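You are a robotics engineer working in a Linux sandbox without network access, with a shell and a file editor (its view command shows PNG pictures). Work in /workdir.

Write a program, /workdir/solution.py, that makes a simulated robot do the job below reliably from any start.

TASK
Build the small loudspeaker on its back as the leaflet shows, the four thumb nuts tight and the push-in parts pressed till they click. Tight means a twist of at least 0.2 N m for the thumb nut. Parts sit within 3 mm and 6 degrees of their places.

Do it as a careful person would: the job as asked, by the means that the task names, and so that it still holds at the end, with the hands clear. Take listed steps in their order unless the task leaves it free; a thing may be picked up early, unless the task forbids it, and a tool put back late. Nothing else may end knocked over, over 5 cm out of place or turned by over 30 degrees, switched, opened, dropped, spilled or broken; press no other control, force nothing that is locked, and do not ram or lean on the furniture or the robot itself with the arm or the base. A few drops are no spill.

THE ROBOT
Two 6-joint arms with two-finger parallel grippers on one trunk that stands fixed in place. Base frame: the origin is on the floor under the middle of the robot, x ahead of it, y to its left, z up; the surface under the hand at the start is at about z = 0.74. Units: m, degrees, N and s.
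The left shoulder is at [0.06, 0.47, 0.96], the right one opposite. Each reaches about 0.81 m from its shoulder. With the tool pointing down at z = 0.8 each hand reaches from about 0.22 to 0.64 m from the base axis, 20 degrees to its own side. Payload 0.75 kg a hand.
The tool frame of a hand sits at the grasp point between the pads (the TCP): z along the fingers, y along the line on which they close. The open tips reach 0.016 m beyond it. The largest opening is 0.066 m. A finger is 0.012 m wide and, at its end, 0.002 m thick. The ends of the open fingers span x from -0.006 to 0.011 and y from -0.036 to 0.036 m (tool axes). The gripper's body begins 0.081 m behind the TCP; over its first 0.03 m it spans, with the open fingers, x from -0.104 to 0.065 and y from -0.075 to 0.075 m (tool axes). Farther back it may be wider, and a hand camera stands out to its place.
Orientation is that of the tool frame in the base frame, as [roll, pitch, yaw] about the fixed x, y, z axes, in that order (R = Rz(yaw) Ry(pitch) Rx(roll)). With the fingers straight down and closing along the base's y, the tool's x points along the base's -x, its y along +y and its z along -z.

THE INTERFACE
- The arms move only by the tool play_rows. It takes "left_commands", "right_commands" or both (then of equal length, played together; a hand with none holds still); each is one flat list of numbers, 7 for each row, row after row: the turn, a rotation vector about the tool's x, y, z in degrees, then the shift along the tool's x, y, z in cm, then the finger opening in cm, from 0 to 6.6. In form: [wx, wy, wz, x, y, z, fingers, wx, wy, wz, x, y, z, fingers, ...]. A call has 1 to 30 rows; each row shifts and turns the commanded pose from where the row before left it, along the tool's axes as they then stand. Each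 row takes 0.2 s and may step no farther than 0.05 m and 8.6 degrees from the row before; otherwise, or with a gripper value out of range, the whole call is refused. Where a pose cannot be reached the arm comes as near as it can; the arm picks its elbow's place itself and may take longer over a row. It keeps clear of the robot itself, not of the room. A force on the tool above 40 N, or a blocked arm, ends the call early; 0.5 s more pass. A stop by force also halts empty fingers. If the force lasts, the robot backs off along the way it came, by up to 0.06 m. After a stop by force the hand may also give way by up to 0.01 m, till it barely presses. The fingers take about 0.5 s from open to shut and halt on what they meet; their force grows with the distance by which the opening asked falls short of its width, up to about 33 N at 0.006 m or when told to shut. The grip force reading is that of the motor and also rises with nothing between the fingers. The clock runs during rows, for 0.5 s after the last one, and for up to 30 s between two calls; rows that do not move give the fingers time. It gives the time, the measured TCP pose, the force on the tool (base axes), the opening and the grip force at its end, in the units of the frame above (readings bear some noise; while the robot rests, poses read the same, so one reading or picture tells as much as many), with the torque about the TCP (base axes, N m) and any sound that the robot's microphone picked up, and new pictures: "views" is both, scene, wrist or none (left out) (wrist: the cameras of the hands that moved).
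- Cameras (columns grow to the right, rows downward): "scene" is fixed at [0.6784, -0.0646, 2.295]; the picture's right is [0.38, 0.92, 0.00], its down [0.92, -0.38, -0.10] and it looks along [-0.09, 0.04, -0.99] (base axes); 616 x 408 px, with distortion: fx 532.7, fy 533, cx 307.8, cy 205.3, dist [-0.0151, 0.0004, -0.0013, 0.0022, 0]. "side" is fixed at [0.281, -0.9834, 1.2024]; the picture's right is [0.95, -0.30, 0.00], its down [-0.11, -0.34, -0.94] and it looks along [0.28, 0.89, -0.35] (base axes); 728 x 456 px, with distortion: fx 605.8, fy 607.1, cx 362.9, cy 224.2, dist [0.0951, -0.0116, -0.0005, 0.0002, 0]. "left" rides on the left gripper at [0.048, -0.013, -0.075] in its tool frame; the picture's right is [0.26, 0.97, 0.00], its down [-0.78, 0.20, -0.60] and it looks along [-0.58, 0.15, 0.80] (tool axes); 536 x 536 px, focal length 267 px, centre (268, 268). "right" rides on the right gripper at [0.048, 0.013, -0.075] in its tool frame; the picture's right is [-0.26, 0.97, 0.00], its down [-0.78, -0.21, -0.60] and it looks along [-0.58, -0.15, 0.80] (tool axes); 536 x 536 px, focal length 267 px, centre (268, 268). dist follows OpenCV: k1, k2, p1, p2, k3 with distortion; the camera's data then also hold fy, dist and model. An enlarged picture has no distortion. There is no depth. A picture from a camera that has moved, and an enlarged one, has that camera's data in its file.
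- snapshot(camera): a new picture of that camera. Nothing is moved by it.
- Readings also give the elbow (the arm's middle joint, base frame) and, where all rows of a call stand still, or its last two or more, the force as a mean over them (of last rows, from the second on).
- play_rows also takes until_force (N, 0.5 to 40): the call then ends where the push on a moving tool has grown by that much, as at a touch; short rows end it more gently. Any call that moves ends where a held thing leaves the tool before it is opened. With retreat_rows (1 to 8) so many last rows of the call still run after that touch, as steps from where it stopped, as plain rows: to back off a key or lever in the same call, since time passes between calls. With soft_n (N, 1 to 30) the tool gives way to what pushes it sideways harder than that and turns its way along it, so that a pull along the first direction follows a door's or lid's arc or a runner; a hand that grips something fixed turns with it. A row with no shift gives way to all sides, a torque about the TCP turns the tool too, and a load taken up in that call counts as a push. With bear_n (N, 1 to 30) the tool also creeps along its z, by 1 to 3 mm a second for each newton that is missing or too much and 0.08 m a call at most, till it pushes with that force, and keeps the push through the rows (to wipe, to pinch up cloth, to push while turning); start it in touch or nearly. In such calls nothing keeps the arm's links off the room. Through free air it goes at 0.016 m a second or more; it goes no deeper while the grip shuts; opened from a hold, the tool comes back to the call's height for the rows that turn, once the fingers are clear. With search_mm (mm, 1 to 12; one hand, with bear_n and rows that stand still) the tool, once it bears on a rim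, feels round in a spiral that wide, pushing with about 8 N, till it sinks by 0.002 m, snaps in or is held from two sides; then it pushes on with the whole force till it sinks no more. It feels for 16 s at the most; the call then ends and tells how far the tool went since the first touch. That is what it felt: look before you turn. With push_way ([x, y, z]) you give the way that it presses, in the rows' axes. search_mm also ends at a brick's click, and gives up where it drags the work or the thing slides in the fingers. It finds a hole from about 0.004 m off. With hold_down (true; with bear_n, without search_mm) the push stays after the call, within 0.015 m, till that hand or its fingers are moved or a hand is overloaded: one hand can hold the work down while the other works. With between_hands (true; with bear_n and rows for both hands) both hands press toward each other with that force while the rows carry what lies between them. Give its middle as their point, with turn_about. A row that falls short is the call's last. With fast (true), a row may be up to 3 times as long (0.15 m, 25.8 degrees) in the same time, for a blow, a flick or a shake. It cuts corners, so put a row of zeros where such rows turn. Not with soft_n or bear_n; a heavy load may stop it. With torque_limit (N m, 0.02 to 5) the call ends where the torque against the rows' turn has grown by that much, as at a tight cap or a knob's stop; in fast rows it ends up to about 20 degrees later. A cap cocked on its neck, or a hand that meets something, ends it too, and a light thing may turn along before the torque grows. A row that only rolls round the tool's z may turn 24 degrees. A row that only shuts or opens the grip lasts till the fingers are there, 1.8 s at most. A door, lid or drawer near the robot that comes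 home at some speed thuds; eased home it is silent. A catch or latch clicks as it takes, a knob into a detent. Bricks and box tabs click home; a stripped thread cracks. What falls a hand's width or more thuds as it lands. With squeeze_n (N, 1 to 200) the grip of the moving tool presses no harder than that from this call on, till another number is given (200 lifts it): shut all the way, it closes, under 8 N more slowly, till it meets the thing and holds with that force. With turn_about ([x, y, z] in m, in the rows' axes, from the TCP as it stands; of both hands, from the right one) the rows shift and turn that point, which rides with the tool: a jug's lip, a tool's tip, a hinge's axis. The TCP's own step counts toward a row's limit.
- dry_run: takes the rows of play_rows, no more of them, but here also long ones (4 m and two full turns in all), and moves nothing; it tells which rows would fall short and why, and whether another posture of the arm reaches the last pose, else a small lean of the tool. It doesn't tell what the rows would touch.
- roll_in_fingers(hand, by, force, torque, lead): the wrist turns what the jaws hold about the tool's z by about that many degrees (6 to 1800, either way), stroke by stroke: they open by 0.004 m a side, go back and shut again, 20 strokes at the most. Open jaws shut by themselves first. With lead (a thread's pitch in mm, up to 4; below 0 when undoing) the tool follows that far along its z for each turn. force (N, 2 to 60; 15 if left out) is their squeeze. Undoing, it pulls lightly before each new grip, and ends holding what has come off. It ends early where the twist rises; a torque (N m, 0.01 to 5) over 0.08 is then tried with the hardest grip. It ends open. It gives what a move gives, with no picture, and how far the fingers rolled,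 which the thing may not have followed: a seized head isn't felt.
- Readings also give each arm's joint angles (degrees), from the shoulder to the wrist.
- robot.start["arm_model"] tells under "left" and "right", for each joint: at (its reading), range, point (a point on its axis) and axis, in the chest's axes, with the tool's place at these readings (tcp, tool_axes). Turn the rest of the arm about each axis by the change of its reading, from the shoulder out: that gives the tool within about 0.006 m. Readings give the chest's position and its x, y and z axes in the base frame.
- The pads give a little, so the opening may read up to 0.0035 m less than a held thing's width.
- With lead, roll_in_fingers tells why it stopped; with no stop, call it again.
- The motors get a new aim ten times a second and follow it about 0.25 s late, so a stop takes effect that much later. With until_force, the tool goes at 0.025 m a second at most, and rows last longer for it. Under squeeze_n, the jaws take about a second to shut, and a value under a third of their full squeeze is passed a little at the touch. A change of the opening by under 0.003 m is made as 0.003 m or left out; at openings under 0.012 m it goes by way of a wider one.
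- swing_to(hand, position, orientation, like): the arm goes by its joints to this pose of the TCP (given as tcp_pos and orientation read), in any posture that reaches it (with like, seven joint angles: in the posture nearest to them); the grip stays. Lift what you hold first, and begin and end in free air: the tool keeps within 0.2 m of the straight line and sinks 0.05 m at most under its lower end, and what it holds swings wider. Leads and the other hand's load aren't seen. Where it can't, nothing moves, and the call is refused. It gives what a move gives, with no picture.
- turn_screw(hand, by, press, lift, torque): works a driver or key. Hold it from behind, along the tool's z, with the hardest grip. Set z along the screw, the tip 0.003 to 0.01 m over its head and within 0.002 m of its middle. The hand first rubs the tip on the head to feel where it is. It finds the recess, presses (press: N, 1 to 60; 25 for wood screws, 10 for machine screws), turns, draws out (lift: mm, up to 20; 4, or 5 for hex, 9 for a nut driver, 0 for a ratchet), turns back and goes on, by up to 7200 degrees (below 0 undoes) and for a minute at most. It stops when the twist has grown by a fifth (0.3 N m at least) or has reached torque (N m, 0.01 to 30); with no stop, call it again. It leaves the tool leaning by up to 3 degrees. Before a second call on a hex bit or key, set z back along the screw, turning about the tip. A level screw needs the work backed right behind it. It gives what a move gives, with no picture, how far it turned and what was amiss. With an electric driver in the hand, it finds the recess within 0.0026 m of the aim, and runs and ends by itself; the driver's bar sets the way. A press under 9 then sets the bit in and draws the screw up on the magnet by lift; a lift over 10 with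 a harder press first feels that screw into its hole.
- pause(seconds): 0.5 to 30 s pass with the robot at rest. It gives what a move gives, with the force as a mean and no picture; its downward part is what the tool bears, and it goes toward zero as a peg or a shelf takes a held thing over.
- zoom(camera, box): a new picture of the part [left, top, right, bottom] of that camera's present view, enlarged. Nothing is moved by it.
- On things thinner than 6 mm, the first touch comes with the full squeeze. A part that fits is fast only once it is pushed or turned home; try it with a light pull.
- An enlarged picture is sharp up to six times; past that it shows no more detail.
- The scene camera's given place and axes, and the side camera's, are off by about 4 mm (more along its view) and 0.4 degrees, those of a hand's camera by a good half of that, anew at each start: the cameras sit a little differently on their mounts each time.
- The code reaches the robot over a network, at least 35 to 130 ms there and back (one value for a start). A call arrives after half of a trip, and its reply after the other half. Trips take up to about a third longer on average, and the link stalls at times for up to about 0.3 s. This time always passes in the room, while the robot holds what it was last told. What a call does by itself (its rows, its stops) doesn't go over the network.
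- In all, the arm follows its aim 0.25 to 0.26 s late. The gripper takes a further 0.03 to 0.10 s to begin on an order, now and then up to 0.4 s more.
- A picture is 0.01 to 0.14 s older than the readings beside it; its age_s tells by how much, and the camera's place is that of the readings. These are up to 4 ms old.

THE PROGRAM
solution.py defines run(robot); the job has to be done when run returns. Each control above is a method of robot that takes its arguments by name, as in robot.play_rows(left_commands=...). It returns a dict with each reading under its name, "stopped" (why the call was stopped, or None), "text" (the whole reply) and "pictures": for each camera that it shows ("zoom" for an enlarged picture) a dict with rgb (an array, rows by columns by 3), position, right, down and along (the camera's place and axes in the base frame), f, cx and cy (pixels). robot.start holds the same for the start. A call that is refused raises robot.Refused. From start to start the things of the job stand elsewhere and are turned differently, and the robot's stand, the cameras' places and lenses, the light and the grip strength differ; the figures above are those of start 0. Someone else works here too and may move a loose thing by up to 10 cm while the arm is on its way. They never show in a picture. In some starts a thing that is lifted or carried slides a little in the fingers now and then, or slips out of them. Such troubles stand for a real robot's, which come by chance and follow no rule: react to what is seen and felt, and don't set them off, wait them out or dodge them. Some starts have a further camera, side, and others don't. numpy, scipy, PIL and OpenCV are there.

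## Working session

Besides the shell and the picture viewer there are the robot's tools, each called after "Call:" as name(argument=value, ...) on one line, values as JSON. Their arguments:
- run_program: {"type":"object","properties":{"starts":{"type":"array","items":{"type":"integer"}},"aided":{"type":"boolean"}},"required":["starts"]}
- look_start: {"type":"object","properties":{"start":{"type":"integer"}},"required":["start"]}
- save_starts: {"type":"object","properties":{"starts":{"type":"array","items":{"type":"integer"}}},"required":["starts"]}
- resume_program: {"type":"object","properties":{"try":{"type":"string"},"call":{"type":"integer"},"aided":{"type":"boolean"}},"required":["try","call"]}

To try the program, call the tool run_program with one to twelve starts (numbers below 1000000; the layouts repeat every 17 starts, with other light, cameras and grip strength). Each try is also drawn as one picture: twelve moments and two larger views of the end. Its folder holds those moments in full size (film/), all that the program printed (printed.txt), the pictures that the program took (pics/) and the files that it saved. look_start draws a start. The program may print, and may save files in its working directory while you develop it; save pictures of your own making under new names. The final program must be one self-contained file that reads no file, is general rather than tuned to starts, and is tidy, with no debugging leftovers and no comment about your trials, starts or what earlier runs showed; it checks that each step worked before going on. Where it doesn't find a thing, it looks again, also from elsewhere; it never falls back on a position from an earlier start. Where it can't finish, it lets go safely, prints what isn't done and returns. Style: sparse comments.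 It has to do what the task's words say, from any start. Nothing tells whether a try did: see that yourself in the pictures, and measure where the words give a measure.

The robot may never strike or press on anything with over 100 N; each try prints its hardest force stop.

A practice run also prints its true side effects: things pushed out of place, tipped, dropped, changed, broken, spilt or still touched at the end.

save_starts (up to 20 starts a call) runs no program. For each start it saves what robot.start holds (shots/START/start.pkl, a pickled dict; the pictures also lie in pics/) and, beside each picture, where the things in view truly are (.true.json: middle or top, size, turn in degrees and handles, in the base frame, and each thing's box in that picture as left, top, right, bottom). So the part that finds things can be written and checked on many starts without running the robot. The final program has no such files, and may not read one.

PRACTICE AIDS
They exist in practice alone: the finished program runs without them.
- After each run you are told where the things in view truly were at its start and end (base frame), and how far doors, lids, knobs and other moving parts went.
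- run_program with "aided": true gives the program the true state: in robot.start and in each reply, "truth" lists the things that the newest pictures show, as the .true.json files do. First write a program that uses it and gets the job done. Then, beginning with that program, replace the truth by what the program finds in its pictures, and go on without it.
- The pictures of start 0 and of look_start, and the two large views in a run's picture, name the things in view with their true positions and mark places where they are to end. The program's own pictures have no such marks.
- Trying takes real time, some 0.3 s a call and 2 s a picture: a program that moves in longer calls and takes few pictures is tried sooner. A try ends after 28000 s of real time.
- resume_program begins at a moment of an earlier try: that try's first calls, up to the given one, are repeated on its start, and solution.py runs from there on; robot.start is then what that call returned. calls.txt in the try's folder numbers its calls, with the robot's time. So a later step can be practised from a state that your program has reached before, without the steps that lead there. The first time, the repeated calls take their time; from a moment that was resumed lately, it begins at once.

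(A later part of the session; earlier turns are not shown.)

Call:
run_program(starts=[68,69,70,71,72,73,74,75,76,78,80,82], aided=true)

```text
start 68: the program ran to its end; ended at 1603 s after 995 calls; force stops 1, the hardest at 40 N; side effects: none; picture: runs/030_start68/film.png
truly, at the start (base frame, m): speaker cabinet middle [0.601, -0.062, 0.785], turned 175.0 degrees; damping block middle [0.554, 0.399, 0.752], turned 102.0 degrees; damping block middle [0.694, 0.346, 0.752], turned -21.0 degrees; speaker baffle middle [0.671, -0.322, 0.756], turned -149.0 degrees; crossover board middle [0.714, 0.238, 0.752], turned 103.0 degrees; thumb nut middle [0.48, -0.249, 0.747], turned -178.0 degrees; thumb nut middle [0.405, -0.08, 0.747], turned 170.0 degrees; thumb nut middle [0.475, -0.394, 0.747], turned -180.0 degrees; thumb nut middle [0.372, -0.026, 0.747], turned -150.0 degrees; woofer middle [0.488, 0.252, 0.775], turned -1.0 degrees; tweeter middle [0.514, 0.143, 0.756], turned 87.0 degrees; bass vent middle [0.603, 0.153, 0.755], turned -173.0 degrees; bass vent middle [0.38, 0.346, 0.755], turned -105.0 degrees; level knob middle [0.41, -0.268, 0.749], turned 12.0 degrees
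truly, at the end (base frame, m): speaker cabinet middle [0.291, 0.052, 0.785], turned -90.0 degrees; damping block middle [0.269, 0.103, 0.762], turned 89.0 degrees; damping block middle [0.317, 0.102, 0.762], turned -91.0 degrees; speaker baffle middle [0.291, 0.053, 0.824], turned -91.0 degrees; crossover board middle [0.291, -0.02, 0.77], turned -90.0 degrees; thumb nut middle [0.356, 0.166, 0.831], turned 12.0 degrees; thumb nut middle [0.354, -0.062, 0.831], turned -62.0 degrees; thumb nut middle [0.226, -0.061, 0.831], turned -50.0 degrees; thumb nut middle [0.228, 0.167, 0.831], turned -20.0 degrees; woofer middle [0.291, 0.103, 0.815], turned -90.0 degrees; tweeter middle [0.29, -0.005, 0.818], turned 97.0 degrees; bass vent middle [0.518, 0.275, 0.765], turned -93.0 degrees; bass vent middle [0.24, 0.024, 0.807], turned 69.0 degrees; level knob middle [0.41, -0.268, 0.749], turned 12.0 degrees
Not done (the cabinet is not where it was): vent, knob
troubles 8 cpu 191

start 69: the program ran to its end; ended at 1267 s after 782 calls; force stops 0; side effects: none; picture: runs/030_start69/film.png
truly, at the start (base frame, m): speaker cabinet middle [0.416, -0.154, 0.785], turned -174.0 degrees; damping block middle [0.647, -0.074, 0.752], turned -49.0 degrees; damping block middle [0.563, 0.009, 0.752], turned -76.0 degrees; speaker baffle middle [0.765, -0.413, 0.763], turned 154.0 degrees; crossover board middle [0.662, 0.113, 0.752], turned 125.0 degrees; thumb nut middle [0.59, -0.542, 0.747], turned 21.0 degrees; thumb nut middle [0.437, -0.358, 0.747], turned -43.0 degrees; thumb nut middle [0.399, -0.308, 0.747], turned 98.0 degrees; thumb nut middle [0.314, -0.357, 0.747], turned 64.0 degrees; woofer middle [0.362, 0.126, 0.775], turned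 -42.0 degrees; tweeter middle [0.526, 0.15, 0.756], turned -110.0 degrees; bass vent middle [0.505, 0.489, 0.755], turned -136.0 degrees; bass vent middle [0.5, 0.239, 0.755], turned 34.0 degrees; level knob middle [0.403, 0.015, 0.749], turned 5.0 degrees
truly, at the end (base frame, m): speaker cabinet middle [0.301, 0.016, 0.785], turned 91.0 degrees; damping block middle [0.278, -0.035, 0.762], turned -89.0 degrees; speaker baffle middle [0.301, 0.016, 0.824], turned 91.0 degrees; crossover board middle [0.3, 0.088, 0.77], turned 91.0 degrees; thumb nut middle [0.238, -0.099, 0.831], turned -59.0 degrees; thumb nut middle [0.366, -0.097, 0.831], turned -134.0 degrees; thumb nut middle [0.235, 0.129, 0.831], turned 38.0 degrees; thumb nut middle [0.363, 0.131, 0.831], turned 49.0 degrees; woofer middle [0.301, -0.034, 0.815], turned -25.0 degrees; tweeter middle [0.3, 0.074, 0.818], turned -68.0 degrees; bass vent middle [0.505, 0.489, 0.755], turned -136.0 degrees; bass vent middle [0.528, 0.243, 0.765], turned 52.0 degrees; level knob middle [0.443, 0.188, 0.749], turned 22.0 degrees
Not done (the cabinet is not where it was): vent, vent, knob
troubles 6 cpu 138

start 70: the program ran to its end; ended at 1261 s after 769 calls; force stops 1, the hardest at 40 N; side effects: none; picture: runs/030_start70/film.png
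truly, at the start (base frame, m): speaker cabinet middle [0.553, 0.13, 0.785], turned -89.0 degrees; damping block middle [0.643, 0.482, 0.752], turned 80.0 degrees; damping block middle [0.552, 0.481, 0.752], turned -90.0 degrees; speaker baffle middle [0.685, -0.295, 0.765], turned 152.0 degrees; crossover board middle [0.762, 0.532, 0.752], turned 159.0 degrees; thumb nut middle [0.405, 0.064, 0.747], turned 64.0 degrees; thumb nut middle [0.407, -0.102, 0.747], turned 131.0 degrees; thumb nut middle [0.515, -0.053, 0.747], turned -22.0 degrees; thumb nut middle [0.372, -0.218, 0.747], turned -135.0 degrees; woofer middle [0.635, 0.373, 0.775], turned 174.0 degrees; tweeter middle [0.521, 0.338, 0.756], turned 14.0 degrees; bass vent middle [0.47, 0.493, 0.755], turned 139.0 degrees; bass vent middle [0.427, 0.368, 0.755], turned 5.0 degrees; baffle rest middle [0.651, -0.196, 0.747], turned -97.0 degrees
truly, at the end (base frame, m): speaker cabinet middle [0.294, 0.05, 0.785], turned -92.0 degrees; damping block middle [0.321, 0.1, 0.762], turned 88.0 degrees; damping block middle [0.272, 0.102, 0.762], turned -92.0 degrees; speaker baffle middle [0.294, 0.049, 0.824], turned -92.0 degrees; crossover board middle [0.292, -0.022, 0.77], turned -92.0 degrees; thumb nut middle [0.235, 0.166, 0.831], turned 170.0 degrees; thumb nut middle [0.363, 0.161, 0.831], turned -39.0 degrees; thumb nut middle [0.226, -0.062, 0.831], turned 88.0 degrees; thumb nut middle [0.354, -0.067, 0.831], turned 23.0 degrees; woofer middle [0.635, 0.373, 0.775], turned 174.0 degrees; tweeter middle [0.322, 0.014, 0.84], turned 66.0 degrees; bass vent middle [0.47, 0.493, 0.755], turned 139.0 degrees; bass vent middle [0.427, 0.368, 0.755], turned 5.0 degrees; level knob middle [0.685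, 0.154, 0.749], turned 3.0 degrees
Not done (no loose tweeter is to be seen): tweeter, woofer, vent, vent, knob
troubles 8 cpu 141

start 71: the program ran to its end; ended at 1245 s after 716 calls; force stops 1, the hardest at 56 N; side effects: none; picture: runs/030_start71/film.png
truly, at the start (base frame, m): speaker cabinet middle [0.443, 0.127, 0.785], turned -177.0 degrees; damping block middle [0.487, 0.468, 0.752], turned -151.0 degrees; damping block middle [0.584, 0.517, 0.752], turned -174.0 degrees; speaker baffle middle [0.57, -0.345, 0.759], turned 41.0 degrees; crossover board middle [0.477, 0.321, 0.752], turned -50.0 degrees; thumb nut middle [0.528, -0.056, 0.747], turned 76.0 degrees; thumb nut middle [0.327, -0.007, 0.747], turned -90.0 degrees; thumb nut middle [0.432, -0.035, 0.747], turned -172.0 degrees; thumb nut middle [0.52, -0.15, 0.747], turned 167.0 degrees; woofer middle [0.335, 0.403, 0.775], turned 75.0 degrees; tweeter middle [0.612, 0.432, 0.756], turned 19.0 degrees; bass vent middle [0.705, 0.545, 0.755], turned -81.0 degrees; bass vent middle [0.774, 0.46, 0.755], turned 138.0 degrees; level knob middle [0.345, -0.133, 0.749], turned 71.0 degrees
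truly, at the end (base frame, m): speaker cabinet middle [0.306, 0.017, 0.785], turned -97.0 degrees; damping block middle [0.288, 0.071, 0.762], turned -97.0 degrees; damping block middle [0.337, 0.065, 0.762], turned 83.0 degrees; speaker baffle middle [0.306, 0.017, 0.824], turned -97.0 degrees; thumb nut middle [0.383, 0.122, 0.831], turned -172.0 degrees; thumb nut middle [0.256, 0.138, 0.831], turned 39.0 degrees; thumb nut middle [0.355, -0.104, 0.831], turned -92.0 degrees; thumb nut middle [0.228, -0.088, 0.831], turned -99.0 degrees; woofer middle [0.312, 0.067, 0.815], turned 97.0 degrees; tweeter middle [0.298, -0.04, 0.818], turned 180.0 degrees; bass vent middle [0.252, -0.006, 0.808], turned -150.0 degrees; bass vent middle [0.352, -0.019, 0.808], turned 138.0 degrees; level knob middle [0.292, -0.09, 0.836], turned 18.0 degrees
troubles 2 cpu 98

start 72: the program ran to its end; ended at 1322 s after 791 calls; force stops 0; side effects: none; picture: runs/030_start72/film.png
truly, at the start (base frame, m): speaker cabinet middle [0.565, -0.08, 0.785], turned -87.0 degrees; damping block middle [0.463, 0.235, 0.752], turned 83.0 degrees; damping block middle [0.619, 0.351, 0.752], turned -48.0 degrees; speaker baffle middle [0.609, -0.576, 0.752], turned 146.0 degrees; crossover board middle [0.494, 0.147, 0.752], turned -154.0 degrees; thumb nut middle [0.46, -0.264, 0.747], turned -83.0 degrees; thumb nut middle [0.38, -0.186, 0.747], turned 78.0 degrees; thumb nut middle [0.581, -0.259, 0.747], turned 27.0 degrees; thumb nut middle [0.47, -0.327, 0.747], turned 32.0 degrees; woofer middle [0.466, 0.479, 0.775], turned 28.0 degrees; tweeter middle [0.748, 0.288, 0.756], turned 0.0 degrees; bass vent middle [0.356, 0.032, 0.755], turned 175.0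 degrees; bass vent middle [0.338, 0.172, 0.755], turned 40.0 degrees; level knob middle [0.44, -0.023, 0.749], turned 58.0 degrees
truly, at the end (base frame, m): speaker cabinet middle [0.298, 0.067, 0.785], turned -90.0 degrees; damping block middle [0.274, 0.116, 0.762], turned 90.0 degrees; damping block middle [0.323, 0.117, 0.762], turned 90.0 degrees; speaker baffle middle [0.299, 0.066, 0.824], turned -90.0 degrees; crossover board middle [0.298, -0.005, 0.77], turned -90.0 degrees; thumb nut middle [0.363, 0.181, 0.831], turned 64.0 degrees; thumb nut middle [0.235, 0.181, 0.831], turned -46.0 degrees; thumb nut middle [0.234, -0.047, 0.831], turned 123.0 degrees; thumb nut middle [0.362, -0.047, 0.831], turned 163.0 degrees; woofer middle [0.299, 0.116, 0.815], turned -164.0 degrees; tweeter middle [0.298, 0.008, 0.818], turned 46.0 degrees; bass vent middle [0.386, 0.284, 0.765], turned 29.0 degrees; bass vent middle [0.248, 0.036, 0.808], turned 65.0 degrees; level knob middle [0.304, -0.201, 0.749], turned 78.0 degrees
Not done (the cabinet is not where it was): vent, knob
troubles 6 cpu 159

start 73: the program ran to its end; ended at 2373 s after 1049 calls; force stops 1, the hardest at 40 N; side effects: none; picture: runs/030_start73/film.png
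truly, at the start (base frame, m): speaker cabinet middle [0.559, 0.089, 0.785], turned -3.0 degrees; damping block middle [0.61, 0.443, 0.752], turned 150.0 degrees; damping block middle [0.436, 0.443, 0.752], turned 100.0 degrees; speaker baffle middle [0.638, -0.397, 0.763], turned -7.0 degrees; crossover board middle [0.557, 0.237, 0.752], turned -38.0 degrees; thumb nut middle [0.336, 0.078, 0.747], turned 91.0 degrees; thumb nut middle [0.314, -0.307, 0.747], turned -79.0 degrees; thumb nut middle [0.287, -0.074, 0.747], turned 151.0 degrees; thumb nut middle [0.332, -0.232, 0.747], turned -95.0 degrees; woofer middle [0.416, 0.27, 0.775], turned 36.0 degrees; tweeter middle [0.529, 0.518, 0.756], turned -62.0 degrees; bass vent middle [0.632, 0.324, 0.755], turned -13.0 degrees; bass vent middle [0.361, 0.152, 0.755], turned 73.0 degrees; level knob middle [0.526, -0.212, 0.749], turned -49.0 degrees
truly, at the end (base frame, m): speaker cabinet middle [0.274, 0.061, 0.785], turned -98.0 degrees; damping block middle [0.304, 0.107, 0.762], turned -97.0 degrees; damping block middle [0.257, 0.114, 0.762], turned -97.0 degrees; speaker baffle middle [0.629, -0.416, 0.761], turned -10.0 degrees; crossover board middle [0.265, -0.011, 0.769], turned -98.0 degrees; thumb nut middle [0.518, 0.338, 0.747], turned 80.0 degrees; thumb nut middle [0.314, -0.307, 0.747], turned -79.0 degrees; thumb nut middle [0.262, -0.2, 0.747], turned -83.0 degrees; thumb nut middle [0.332, -0.232, 0.747], turned -95.0 degrees; woofer middle [0.416, 0.27, 0.775], turned 36.0 degrees; tweeter middle [0.529, 0.518, 0.756], turned -62.0 degrees; bass vent middle [0.632, 0.324, 0.755], turned -13.0 degrees; bass vent middle [0.311, 0.258, 0.765], turned -78.0 degrees; level knob middle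 [0.526, -0.212, 0.749], turned -49.0 degrees
Not done (the baffle does not go down into its place): baffle, nut, nut, nut, nut, tweeter, woofer, vent, vent, knob
troubles 10 cpu 415

start 74: the program ran to its end; ended at 1207 s after 730 calls; force stops 0; side effects: none; picture: runs/030_start74/film.png
truly, at the start (base frame, m): speaker cabinet middle [0.5, -0.014, 0.785], turned -2.0 degrees; damping block middle [0.397, 0.242, 0.752], turned 48.0 degrees; damping block middle [0.345, 0.473, 0.752], turned 117.0 degrees; speaker baffle middle [0.706, -0.427, 0.762], turned -43.0 degrees; crossover board middle [0.287, 0.114, 0.752], turned 8.0 degrees; thumb nut middle [0.492, -0.178, 0.747], turned 50.0 degrees; thumb nut middle [0.312, -0.208, 0.747], turned -142.0 degrees; thumb nut middle [0.645, -0.157, 0.747], turned -9.0 degrees; woofer middle [0.518, 0.187, 0.775], turned -79.0 degrees; tweeter middle [0.621, 0.497, 0.756], turned -84.0 degrees; bass vent middle [0.611, 0.326, 0.755], turned 65.0 degrees; bass vent middle [0.544, 0.434, 0.755], turned -125.0 degrees; level knob middle [0.559, -0.178, 0.749], turned 74.0 degrees
truly, at the end (base frame, m): speaker cabinet middle [0.288, 0.052, 0.785], turned -101.0 degrees; damping block middle [0.274, 0.106, 0.762], turned 79.0 degrees; damping block middle [0.322, 0.097, 0.762], turned -101.0 degrees; speaker baffle middle [0.288, 0.052, 0.824], turned -100.0 degrees; crossover board middle [0.275, -0.019, 0.77], turned -101.0 degrees; thumb nut middle [0.33, -0.072, 0.831], turned 160.0 degrees; thumb nut middle [0.246, 0.176, 0.831], turned -69.0 degrees; thumb nut middle [0.372, 0.152, 0.831], turned -132.0 degrees; thumb nut middle [0.204, -0.049, 0.831], turned 170.0 degrees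; woofer middle [0.297, 0.101, 0.815], turned 122.0 degrees; tweeter middle [0.278, -0.006, 0.818], turned -96.0 degrees; bass vent middle [0.234, 0.031, 0.808], turned 101.0 degrees; bass vent middle [0.535, 0.409, 0.765], turned -82.0 degrees; level knob middle [0.559, -0.178, 0.749], turned 74.0 degrees
Not done (the cabinet is not where it was): vent, knob
troubles 6 cpu 152

start 75: the program ran to its end; ended at 1238 s after 722 calls; force stops 0; side effects: none; picture: runs/030_start75/film.png
truly, at the start (base frame, m): speaker cabinet middle [0.55, 0.016, 0.785], turned 169.0 degrees; damping block middle [0.596, 0.488, 0.752], turned 62.0 degrees; damping block middle [0.383, 0.215, 0.752], turned -12.0 degrees; speaker baffle middle [0.519, -0.472, 0.766], turned -17.0 degrees; crossover board middle [0.642, 0.186, 0.752], turned -132.0 degrees; thumb nut middle [0.517, -0.2, 0.747], turned -91.0 degrees; thumb nut middle [0.322, -0.081, 0.747], turned -80.0 degrees; thumb nut middle [0.428, -0.155, 0.747], turned 35.0 degrees; woofer middle [0.411, 0.402, 0.775], turned -21.0 degrees; tweeter middle [0.569, 0.298, 0.756], turned 84.0 degrees; bass vent middle [0.665, 0.355, 0.755], turned 165.0 degrees; bass vent middle [0.347, 0.146, 0.755], turned -174.0 degrees; level knob middle [0.648, -0.137, 0.749], turned -5.0 degrees
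truly, at the end (base frame, m): speaker cabinet middle [0.295, 0.028, 0.785], turned -92.0 degrees; damping block middle [0.322, 0.078, 0.762], turned -92.0 degrees; damping block middle [0.273, 0.08, 0.762], turned 88.0 degrees; speaker baffle middle [0.295, 0.027, 0.824], turned -92.0 degrees; crossover board middle [0.293, -0.044, 0.77], turned -92.0 degrees; thumb nut middle [0.227, -0.084, 0.831], turned 32.0 degrees; thumb nut middle [0.235, 0.144, 0.831], turned 41.0 degrees; thumb nut middle [0.363, 0.139, 0.831], turned 157.0 degrees; thumb nut middle [0.355, -0.088, 0.831], turned -112.0 degrees; woofer middle [0.296, 0.077, 0.815], turned -8.0 degrees; tweeter middle [0.293, -0.031, 0.818], turned -96.0 degrees; bass vent middle [0.508, 0.371, 0.765], turned -71.0 degrees; bass vent middle [0.244, -0.001, 0.809], turned 157.0 degrees; level knob middle [0.648, -0.137, 0.749], turned -5.0 degrees
Not done (the cabinet is not where it was): vent, knob
troubles 6 cpu 141

start 76: the program ran to its end; ended at 1282 s after 763 calls; force stops 0; side effects: none; picture: runs/030_start76/film.png
truly, at the start (base frame, m): speaker cabinet middle [0.562, 0.142, 0.785], turned 2.0 degrees; damping block middle [0.33, 0.181, 0.752], turned -14.0 degrees; damping block middle [0.622, 0.626, 0.752], turned -65.0 degrees; speaker baffle middle [0.587, -0.273, 0.765], turned 163.0 degrees; crossover board middle [0.623, 0.46, 0.752], turned 143.0 degrees; thumb nut middle [0.372, -0.16, 0.747], turned 96.0 degrees; thumb nut middle [0.463, -0.088, 0.747], turned 171.0 degrees; thumb nut middle [0.414, -0.033, 0.747], turned -180.0 degrees; woofer middle [0.372, 0.373, 0.775], turned 86.0 degrees; tweeter middle [0.488, 0.513, 0.756], turned -29.0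 degrees; bass vent middle [0.656, 0.374, 0.755], turned 11.0 degrees; bass vent middle [0.521, 0.33, 0.755], turned 80.0 degrees; level knob middle [0.58, -0.031, 0.749], turned -36.0 degrees; baffle rest middle [0.694, -0.176, 0.747], turned -106.0 degrees
truly, at the end (base frame, m): speaker cabinet middle [0.292, 0.063, 0.785], turned -92.0 degrees; damping block middle [0.27, 0.114, 0.762], turned -92.0 degrees; damping block middle [0.318, 0.112, 0.762], turned 88.0 degrees; speaker baffle middle [0.292, 0.063, 0.824], turned -92.0 degrees; crossover board middle [0.289, -0.009, 0.77], turned -92.0 degrees; thumb nut middle [0.223, -0.048, 0.831], turned -149.0 degrees; thumb nut middle [0.36, 0.175, 0.831], turned -3.0 degrees; thumb nut middle [0.351, -0.053, 0.831], turned -105.0 degrees; thumb nut middle [0.232, 0.18, 0.831], turned -102.0 degrees; woofer middle [0.294, 0.113, 0.815], turned 81.0 degrees; tweeter middle [0.29, 0.005, 0.818], turned -17.0 degrees; bass vent middle [0.554, 0.373, 0.765], turned 69.0 degrees; bass vent middle [0.241, 0.035, 0.808], turned 20.0 degrees; level knob middle [0.58, -0.031, 0.749], turned -36.0 degrees
Not done (the cabinet is not where it was): vent, knob
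troubles 7 cpu 159

start 78: the program ran to its end; ended at 1151 s after 714 calls; force stops 0; side effects: none; picture: runs/030_start78/film.png
truly, at the start (base frame, m): speaker cabinet middle [0.518, 0.027, 0.785], turned 95.0 degrees; damping block middle [0.716, 0.369, 0.752], turned -81.0 degrees; damping block middle [0.618, 0.476, 0.752], turned -47.0 degrees; speaker baffle middle [0.579, -0.381, 0.764], turned 121.0 degrees; crossover board middle [0.459, 0.317, 0.752], turned -128.0 degrees; thumb nut middle [0.382, 0.071, 0.747], turned -38.0 degrees; thumb nut middle [0.484, -0.171, 0.747], turned -74.0 degrees; thumb nut middle [0.379, -0.297, 0.747], turned 16.0 degrees; woofer middle [0.336, 0.266, 0.775], turned -81.0 degrees; tweeter middle [0.774, 0.449, 0.756], turned 91.0 degrees; bass vent middle [0.589, 0.287, 0.755], turned -112.0 degrees; bass vent middle [0.482, 0.414, 0.755], turned -2.0 degrees; level knob middle [0.318, -0.01, 0.749], turned 163.0 degrees
truly, at the end (base frame, m): speaker cabinet middle [0.299, 0.025, 0.785], turned 91.0 degrees; damping block middle [0.277, -0.026, 0.762], turned -88.0 degrees; damping block middle [0.325, -0.025, 0.762], turned 91.0 degrees; speaker baffle middle [0.299, 0.025, 0.824], turned 91.0 degrees; crossover board middle [0.298, 0.097, 0.77], turned 91.0 degrees; thumb nut middle [0.233, 0.138, 0.831], turned -48.0 degrees; thumb nut middle [0.361, 0.14, 0.831], turned -119.0 degrees; thumb nut middle [0.237, -0.09, 0.831], turned -75.0 degrees; thumb nut middle [0.365, -0.088, 0.831], turned 68.0 degrees; woofer middle [0.3, -0.025, 0.815], turned -81.0 degrees; tweeter middle [0.298, 0.083, 0.818], turned 47.0 degrees; bass vent middle [0.589, 0.287, 0.755], turned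 -112.0 degrees; bass vent middle [0.469, 0.382, 0.765], turned -130.0 degrees; level knob middle [0.441, 0.229, 0.749], turned -178.0 degrees
Not done (the cabinet is not where it was): vent, vent, knob
troubles 6 cpu 143

start 80: the program ran to its end; ended at 1201 s after 726 calls; force stops 0; side effects: none; picture: runs/030_start80/film.png
truly, at the start (base frame, m): speaker cabinet middle [0.433, -0.01, 0.785], turned -132.0 degrees; damping block middle [0.58, 0.466, 0.752], turned 89.0 degrees; damping block middle [0.305, 0.299, 0.752], turned 117.0 degrees; speaker baffle middle [0.598, -0.458, 0.765], turned 32.0 degrees; crossover board middle [0.61, 0.347, 0.752], turned -170.0 degrees; thumb nut middle [0.321, -0.197, 0.747], turned 97.0 degrees; thumb nut middle [0.568, -0.211, 0.747], turned 59.0 degrees; thumb nut middle [0.647, -0.16, 0.747], turned 79.0 degrees; thumb nut middle [0.527, -0.465, 0.747], turned 157.0 degrees; woofer middle [0.606, 0.219, 0.775], turned 90.0 degrees; tweeter middle [0.468, 0.315, 0.756], turned -9.0 degrees; bass vent middle [0.642, 0.049, 0.755], turned -58.0 degrees; bass vent middle [0.415, 0.398, 0.755], turned -129.0 degrees; level knob middle [0.643, -0.061, 0.749], turned -146.0 degrees
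truly, at the end (base frame, m): speaker cabinet middle [0.297, 0.054, 0.785], turned -92.0 degrees; damping block middle [0.274, 0.104, 0.762], turned 88.0 degrees; damping block middle [0.323, 0.103, 0.762], turned -92.0 degrees; speaker baffle middle [0.296, 0.054, 0.824], turned -91.0 degrees; crossover board middle [0.294, -0.018, 0.77], turned -92.0 degrees; thumb nut middle [0.236, 0.17, 0.831], turned -116.0 degrees; thumb nut middle [0.364, 0.166, 0.831], turned 151.0 degrees; thumb nut middle [0.23, -0.058, 0.831], turned -166.0 degrees; thumb nut middle [0.357, -0.062, 0.831], turned -81.0 degrees; woofer middle [0.297, 0.104, 0.815], turned 118.0 degrees; tweeter middle [0.295, -0.004, 0.818], turned 173.0 degrees; bass vent middle [0.346, 0.023, 0.808], turned -24.0 degrees; bass vent middle [0.246, 0.025, 0.808], turned 3.0 degrees; level knob middle [0.294, -0.054, 0.836], turned -69.0 degrees
troubles 2 cpu 112

start 82: the program ran to its end; ended at 1539 s after 887 calls; force stops 0; side effects: none; picture: runs/030_start82/film.png
truly, at the start (base frame, m): speaker cabinet middle [0.518, -0.071, 0.785], turned -88.0 degrees; damping block middle [0.515, 0.299, 0.752], turned 79.0 degrees; damping block middle [0.615, 0.293, 0.752], turned -178.0 degrees; speaker baffle middle [0.548, -0.36, 0.76], turned 11.0 degrees; crossover board middle [0.481, 0.194, 0.752], turned -19.0 degrees; thumb nut middle [0.54, -0.26, 0.747], turned 77.0 degrees; thumb nut middle [0.328, -0.091, 0.747], turned -169.0 degrees; thumb nut middle [0.669, -0.143, 0.747], turned -130.0 degrees; thumb nut middle [0.335, -0.297, 0.747], turned 163.0 degrees; woofer middle [0.345, 0.274, 0.775], turned -83.0 degrees; tweeter middle [0.612, 0.174, 0.756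], turned 100.0 degrees; bass vent middle [0.719, 0.346, 0.755], turned -120.0 degrees; bass vent middle [0.37, 0.386, 0.755], turned -73.0 degrees; level knob middle [0.407, -0.074, 0.749], turned -137.0 degrees
truly, at the end (base frame, m): speaker cabinet middle [0.267, 0.028, 0.785], turned -94.0 degrees; damping block middle [0.248, 0.079, 0.762], turned 86.0 degrees; damping block middle [0.295, 0.076, 0.762], turned -94.0 degrees; speaker baffle middle [0.266, 0.027, 0.824], turned -94.0 degrees; crossover board middle [0.262, -0.044, 0.769], turned -94.0 degrees; thumb nut middle [0.195, -0.082, 0.831], turned -34.0 degrees; thumb nut middle [0.21, 0.146, 0.831], turned -55.0 degrees; thumb nut middle [0.338, 0.138, 0.831], turned -35.0 degrees; thumb nut middle [0.323, -0.09, 0.831], turned -67.0 degrees; woofer middle [0.269, 0.077, 0.815], turned 107.0 degrees; tweeter middle [0.262, -0.031, 0.818], turned 127.0 degrees; bass vent middle [0.572, 0.447, 0.765], turned -121.0 degrees; bass vent middle [0.214, 0.0, 0.808], turned -71.0 degrees; level knob middle [0.344, -0.235, 0.749], turned -117.0 degrees
Not done (the cabinet is not where it was): vent, knob
troubles 9 cpu 199
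```

```bash
cd /workdir && cat tr.sh lg.sh && W=150 ./tr.sh 030 | head -150
```

```text
#!/bin/bash
# tr.sh runprefix: the steps and troubles of each start
for d in runs/$1*; do echo "== $d"; grep -h "TROUBLE\|SLID\|NOT SEEN\|NO CLICK\|SEARCHED\|TOP PRESS\|AGAIN\|REFUSED\|SWING ST\|AT SEAT" $d/log.txt | sed "s/\['.*line [0-9]*, in \([a-z_]*\).*line [0-9]*, in \([a-z_]*\).*/(\1 \2)/; s/TROUBLE/!!/; s/  */ /g" | cut -c1-${W:-110} | tr '\n' ';'; echo; done
#!/bin/bash
# lg.sh run start from to [grep -v pattern]
awk -v a=$3 -v b=$4 '$1+0>=a && $1+0<=b' runs/$1_start$2/log.txt | grep -v "${5:-offsets}" | sed 's/the commanded pose is now the measured one/CMD=MEAS/; s/(the readings are from after the stop)//' | cut -c1-${W:-170}
== runs/030_start68
44 !! the tweeter is not where it was (relay take);355 !! the baffle could not be brought within reach (install fetch);840 !! the cabinet is not where it was (align see_miss);868 !! the cabinet is not where it was (align see_miss);897 !! the cabinet is not where it was (align see_miss);927 !! the cabinet is not where it was (align see_miss);956 !! the cabinet is not where it was (align see_miss);986 !! the cabinet is not where it was (align see_miss);
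== runs/030_start69
141 REFUSED [ 48. 54. -46. -29. 45. 56.] [ 20. 41. -12. 49. 71. -110.] [0.573 0.006 0.898] [ 0.48 -0.16 0.866];165 SLID [-1.3 -0.1 -0.2] [0.5 2.0 -0.3];174 AGAIN;208 SLID [1.7 1.8 1.2] [-1.1 1.0 -0.7];250 SLID [-1.6 -1.2 -2.6] [-1.0 -3.0 0.7];563 TOP PRESSED -1.464;598 TOP PRESSED -1.255;628 !! the cabinet is not where it was (align see_miss);657 !! the cabinet is not where it was (align see_miss);687 !! the cabinet is not where it was (align see_miss);715 !! the cabinet is not where it was (align see_miss);743 !! the cabinet is not where it was (align see_miss);773 !! the cabinet is not where it was (align see_miss);
== runs/030_start70
99 REFUSED [ 7. 48. -47. -9. 42. -168.] [-42. 43. -32. 33. 101. 59.] [0.766 0.538 0.979] [0.483 0.23 0.924];146 SLID [2.6 0.1 -1.5] [0.8 -2.8 0.6];187 AGAIN;198 AGAIN;202 SLID [0.6 0.1 -3.2] [0.5 -14.3 -0.3];218 !! the block does not sit in its place (install check_seated);231 AT SEAT block 0.94 [-2.0 2.2 5.1] [5.0 4.1 0.3];266 SWING STOPPED;278 !! the baffle is not where it was (fetch take);304 SLID [0.8 -0.3 -6.8] [-0.9 -0.8 -0.2];403 AGAIN;571 !! the tweeter slipped out of the fingers (swing hear);584 AT SEAT tweeter 0.226 [-1.1 -2.4 17.7] [1.0 0.1 -0.0];610 !! no loose tweeter is to be seen (install search);623 AT SEAT tweeter 0.258 [-1.0 -2.2 17.9] [1.3 -0.2 0.0];649 !! no loose tweeter is to be seen (install search);662 AT SEAT tweeter 0.215 [-1.4 -3.0 17.1] [1.0 1.4 -0.0];688 !! no loose tweeter is to be seen (install search);701 AT SEAT tweeter 0.294 [5.0 -2.0 3.1] [2.5 -1.0 0.0];727 !! no loose tweeter is to be seen (install search);740 AT SEAT tweeter 0.231 [2.8 -5.9 1.0] [2.5 1.9 -0.0];766 !! no loose tweeter is to be seen (install search);
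== runs/030_start71
296 !! the fingers lost the nut (install tighten);311 AT SEAT nut 0.945 [-0.2 -0.7 5.9] [-1.1 0.8 -0.0];496 TOP PRESSED -1.139;598 SLID [0.9 -1.3 5.1] [1.6 4.9 1.1];600 REFUSED [ 5. 52. -43. -36. 34. 49.] [ -16. 48. -26. 43. 94. -118.] [0.782 0.47 0.937] [0.553 0.469 0.874];665 !! the right arm was stopped (descend play);
== runs/030_start72
181 AGAIN;412 SLID [2.6 -1.5 4.9] [-0.6 -1.0 -0.2];412 AGAIN;630 !! the cabinet is not where it was (align see_miss);661 !! the cabinet is not where it was (align see_miss);691 !! the cabinet is not where it was (align see_miss);722 !! the cabinet is not where it was (align see_miss);752 !! the cabinet is not where it was (align see_miss);782 !! the cabinet is not where it was (align see_miss);
== runs/030_start73
48 SLID [2.5 0.8 1.7] [-1.8 1.6 1.3];65 SLID [1.5 -3.0 0.5] [-2.8 -4.5 1.2];68 SLID [-0.5 -0.1 -3.3] [0.6 -0.6 0.1];77 !! the nut is not where it was (relay take);161 SLID [1.7 2.7 -2.2] [1.4 -2.2 0.3];175 AGAIN;191 !! the block does not sit in its place (install check_seated);205 AT SEAT block 0.942 [-1.3 -1.9 0.1] [-0.5 5.4 -0.0];215 SLID [-6.0 -2.0 -0.2] [1.8 5.0 -0.6];244 SLID [-1.4 -2.4 -1.4] [-0.5 2.0 -0.1];263 SEARCHED block 3.07;263 AGAIN;286 SEARCHED block 2.664;286 AGAIN;303 SEARCHED block 1.889;305 AGAIN;322 SEARCHED block 2.256;322 AGAIN;323 !! the block does not go down into its place (install lay_in);327 SLID [-0.1 -0.1 -4.7] [-1.3 1.2 -0.3];357 SLID [-0.9 -2.2 -0.7] [-1.7 1.6 0.2];370 SEARCHED block 4.129;370 AGAIN;391 SEARCHED block 4.37;391 AGAIN;414 SEARCHED block 4.978;414 AGAIN;429 SEARCHED block 4.53;429 AGAIN;430 !! the block does not go down into its place (install lay_in);460 SLID [-1.3 -1.7 -5.6] [-0.2 0.9 -0.6];484 !! the baffle is not where it was (fetch take);507 SWING STOPPED;509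 SLID [-1.1 -0.5 -0.5] [-5.2 9.2 -0.7];524 SEARCHED baffle 20.419;524 AGAIN;533 SLID [0.1 0.1 4.6] [0.7 -3.7 -0.5];546 SEARCHED baffle 21.529;546 AGAIN;566 SEARCHED baffle 20.69;566 AGAIN;588 SEARCHED baffle 22.07;588 AGAIN;589 !! the baffle does not go down into its place (install lay_in);591 REFUSED [ 68. 37. -35. -3. 75. -100.] [ 2. 59. -52. 14. 84. 98.] [0.286 0.055 0.954] [ 0.64 -0.401 0.833];640 SEARCHED baffle 20.009;640 AGAIN;662 SEARCHED baffle 18.433;662 AGAIN;665 SLID [-3.1 0.4 5.5] [-2.4 1.6 -0.3];682 SEARCHED baffle 19.722;682 AGAIN;705 SEARCHED baffle 18.708;705 AGAIN;706 !! the baffle does not go down into its place (install lay_in);708 REFUSED [ 66. 37. -33. 2. 75. -107.] [ 3. 59. -51. 11. 83. 100.] [0.285 0.051 0.949] [ 0.64 -0.403 0.829];746 SLID [-0.6 0.3 -6.5] [0.0 -0.2 -0.2];755 SEARCHED baffle 16.912;755 AGAIN;760 SLID [-0.7 -0.2 5.0] [-1.1 1.4 0.3];777 SEARCHED baffle 16.298;777 AGAIN;797 SEARCHED baffle 17.477;797 AGAIN;800 SLID [-1.1 0.1 8.1] [-1.1 2.5 -0.4];815 SEARCHED baffle 19.798;815 AGAIN;816 !! the baffle does not go down into its place (install lay_in);818 REFUSED [ 68. 38. -36. -2. 78. -100.] [ 2. 58. -51. 12. 82. 99.] [0.282 0.052 0.953] [ 0.646 -0.406 0.832];845 REFUSED [ 3. 53. -50. 9. 79. 102.] [ 67. 45. -41. 1. 84. -106.] [ 0.661 -0.414 0.88 ] [0.278 0.046 0.906];865 SEARCHED baffle 18.502;865 AGAIN;886 SEARCHED baffle 16.313;886 AGAIN;889 SLID [-1.7 0.0 5.6] [-2.4 1.8 0.1];902 SEARCHED baffle 18.54;902 AGAIN;924 SEARCHED baffle 18.971;924 AGAIN;925 !! the baffle does not go down into its place (install lay_in);927 REFUSED [ 67. 38. -36. -2. 77. -101.] [ 2. 59. -51. 11. 82. 100.] [0.285 0.053 0.951] [ 0.646 -0.412 0.83 ];954 REFUSED [ 2. 54. -48. 8. 77. 102.] [ 66. 45. -40. 2. 83. -106.] [ 0.661 -0.418 0.868] [0.279 0.046 0.904];959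 SLID [-1.0 0.2 -4.1] [-0.1 0.1 -0.3];974 SEARCHED baffle 16.296;974 AGAIN;996 SEARCHED baffle 18.285;996 AGAIN;999 LOAD NOT SEEN;1001 LOAD NOT SEEN;1003 SLID [-0.8 0.0 7.1] [-1.7 1.6 0.3];1016 SEARCHED baffle 18.791;1016 AGAIN;1038 SEARCHED baffle 19.37;1038 AGAIN;1039 !! the baffle does not go down into its place (install lay_in);1041 REFUSED [ 67. 39. -37. -1. 78. -103.] [ 2. 58. -51. 10. 81. 101.] [0.287 0.054 0.952] [ 0.648 -0.416 0.83 ];1044 SLID [0.3 -0.2 2.6] [2.7 -5.0 -0.7];
== runs/030_start74
572 !! the cabinet is not where it was (align see_miss);603 !! the cabinet is not where it was (align see_miss);634 !! the cabinet is not where it was (align see_miss);663 !! the cabinet is not where it was (align see_miss);693 !! the cabinet is not where it was (align see_miss);721 !! the cabinet is not where it was (align see_miss);
== runs/030_start75
139 SLID [1.7 0.3 -1.6] [0.8 -2.6 1.0];169 SLID [-1.6 -0.8 -0.6] [-1.5 2.6 0.5];472 SLID [1.5 3.4 -0.2] [5.7 -3.0 -0.2];527 SLID [-2.9 1.6 0.2] [0.8 -0.3 -0.3];539 SLID [-3.4 -0.4 1.6] [-0.2 3.1 0.1];590 !! the cabinet is not where it was (align see_miss);614 !! the cabinet is not where it was (align see_miss);639 !! the cabinet is not where it was (align see_miss);664 !! the cabinet is not where it was (align see_miss);689 !! the cabinet is not where it was (align see_miss);714 !! the cabinet is not where it was (align see_miss);
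== runs/030_start76
144 !! the cabinet is not where it was (align see_miss);280 AGAIN;478 SLID [-0.5 -1.2 2.5] [-0.2 -0.4 0.0];505 TOP PRESSED -2.615;615 !! the cabinet is not where it was (align see_miss);644 !! the cabinet is not where it was (align see_miss);671 !! the cabinet is not where it was (align see_miss);700 !! the cabinet is not where it was (align see_miss);727 !! the cabinet is not where it was (align see_miss);754 !! the cabinet is not where it was (align see_miss);
== runs/030_start78
222 SLID [2.1 1.1 2.1] [1.7 -3.5 0.1];237 SLID [-0.3 -1.4 4.3] [4.3 -4.9 -0.4];339 SLID [1.1 1.3 2.1] [-2.4 3.8 0.1];549 !! the cabinet is not where it was (align see_miss);579 !! the cabinet is not where it was (align see_miss);611 !! the cabinet is not where it was (align see_miss);645 !! the cabinet is not where it was (align see_miss);675 !! the cabinet is not where it was (align see_miss);705 !! the cabinet is not where it was (align see_miss);
== runs/030_start80
310 SLID [2.2 -1.9 2.0] [-0.8 -3.6 0.1];459 SLID [1.9 3.4 0.3] [4.6 -3.7 -0.7];487 TOP PRESSED 0.256;548 SLID [-0.4 -0.9 -1.5] [6.5 2.0 -1.8];593 REFUSED [-31. 58. -44. -28. 37. 46.] [-22. 44. -16. -42. 75. -67.] [0.637 0.059 0.852] [0.473 0.165 0.845];615 SLID [0.4 -0.7 1.3] [0.8 -2.8 0.6];639 TOP PRESSED -1.091;641 !! the vent does not sit in its place (install check_seated);655 AT SEAT vent 0.982 [-1.9 5.6 7.4] [-0.9 -0.6 -8.3];664 SLID [1.6 0.9 -5.9] [1.7 -4.2 -0.6];665 !! the vent slipped out of the fingers (send hear);679 AT SEAT vent 0.918 [0.6 -1.0 0.2] [-0.9 -0.5 0.0];
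== runs/030_start82
151 !! the cabinet is not where it was (align see_miss);194 SEARCHED block 2.162;194 AGAIN;213 SEARCHED block 3.093;213 AGAIN;230 SEARCHED block 2.567;230 AGAIN;245 SEARCHED block 2.588;245 AGAIN;246 !! the block does not go down into its place (install lay_in);443 REFUSED [ 31. 59. -46. -17. 41. -156.] [ 46. 61. -46. 29. 56. 116.] [ 0.676 -0.139 0.837] [0.454 0.053 0.808];512 SLID [2.5 1.5 2.6] [0.5 -2.9 0.1];529 !! the fingers lost the nut (install tighten);543 AT SEAT nut 1.0 [1.4 1.7 3.8] [-1.4 -0.6 -0.0];713 SLID [1.0 -6.3 -3.1] [-0.2 -0.0 -0.3];730 SLID [-0.4 -3.0 -3.4] [-0.7 -0.1 0.0];735 !! the cabinet is not where it was (align see_miss);759 SLID [-0.5 -2.6 -4.2] [-0.3 0.0 -0.0];764 !! the cabinet is not where it was (align see_miss);788 SLID [-0.3 -2.9 -3.7] [-0.5 -0.2 0.0];791 !! the cabinet is not where it was (align see_miss);816 SLID [-0.4 -2.6 -4.0] [-0.4 0.0 0.0];819 !! the cabinet is not where it was (align see_miss);851 !! the cabinet is not where it was (align see_miss);876 SLID [-0.8 -3.4 -3.8] [-0.5 0.4 -0.0];878 !! the cabinet is not where it was (align see_miss);
```

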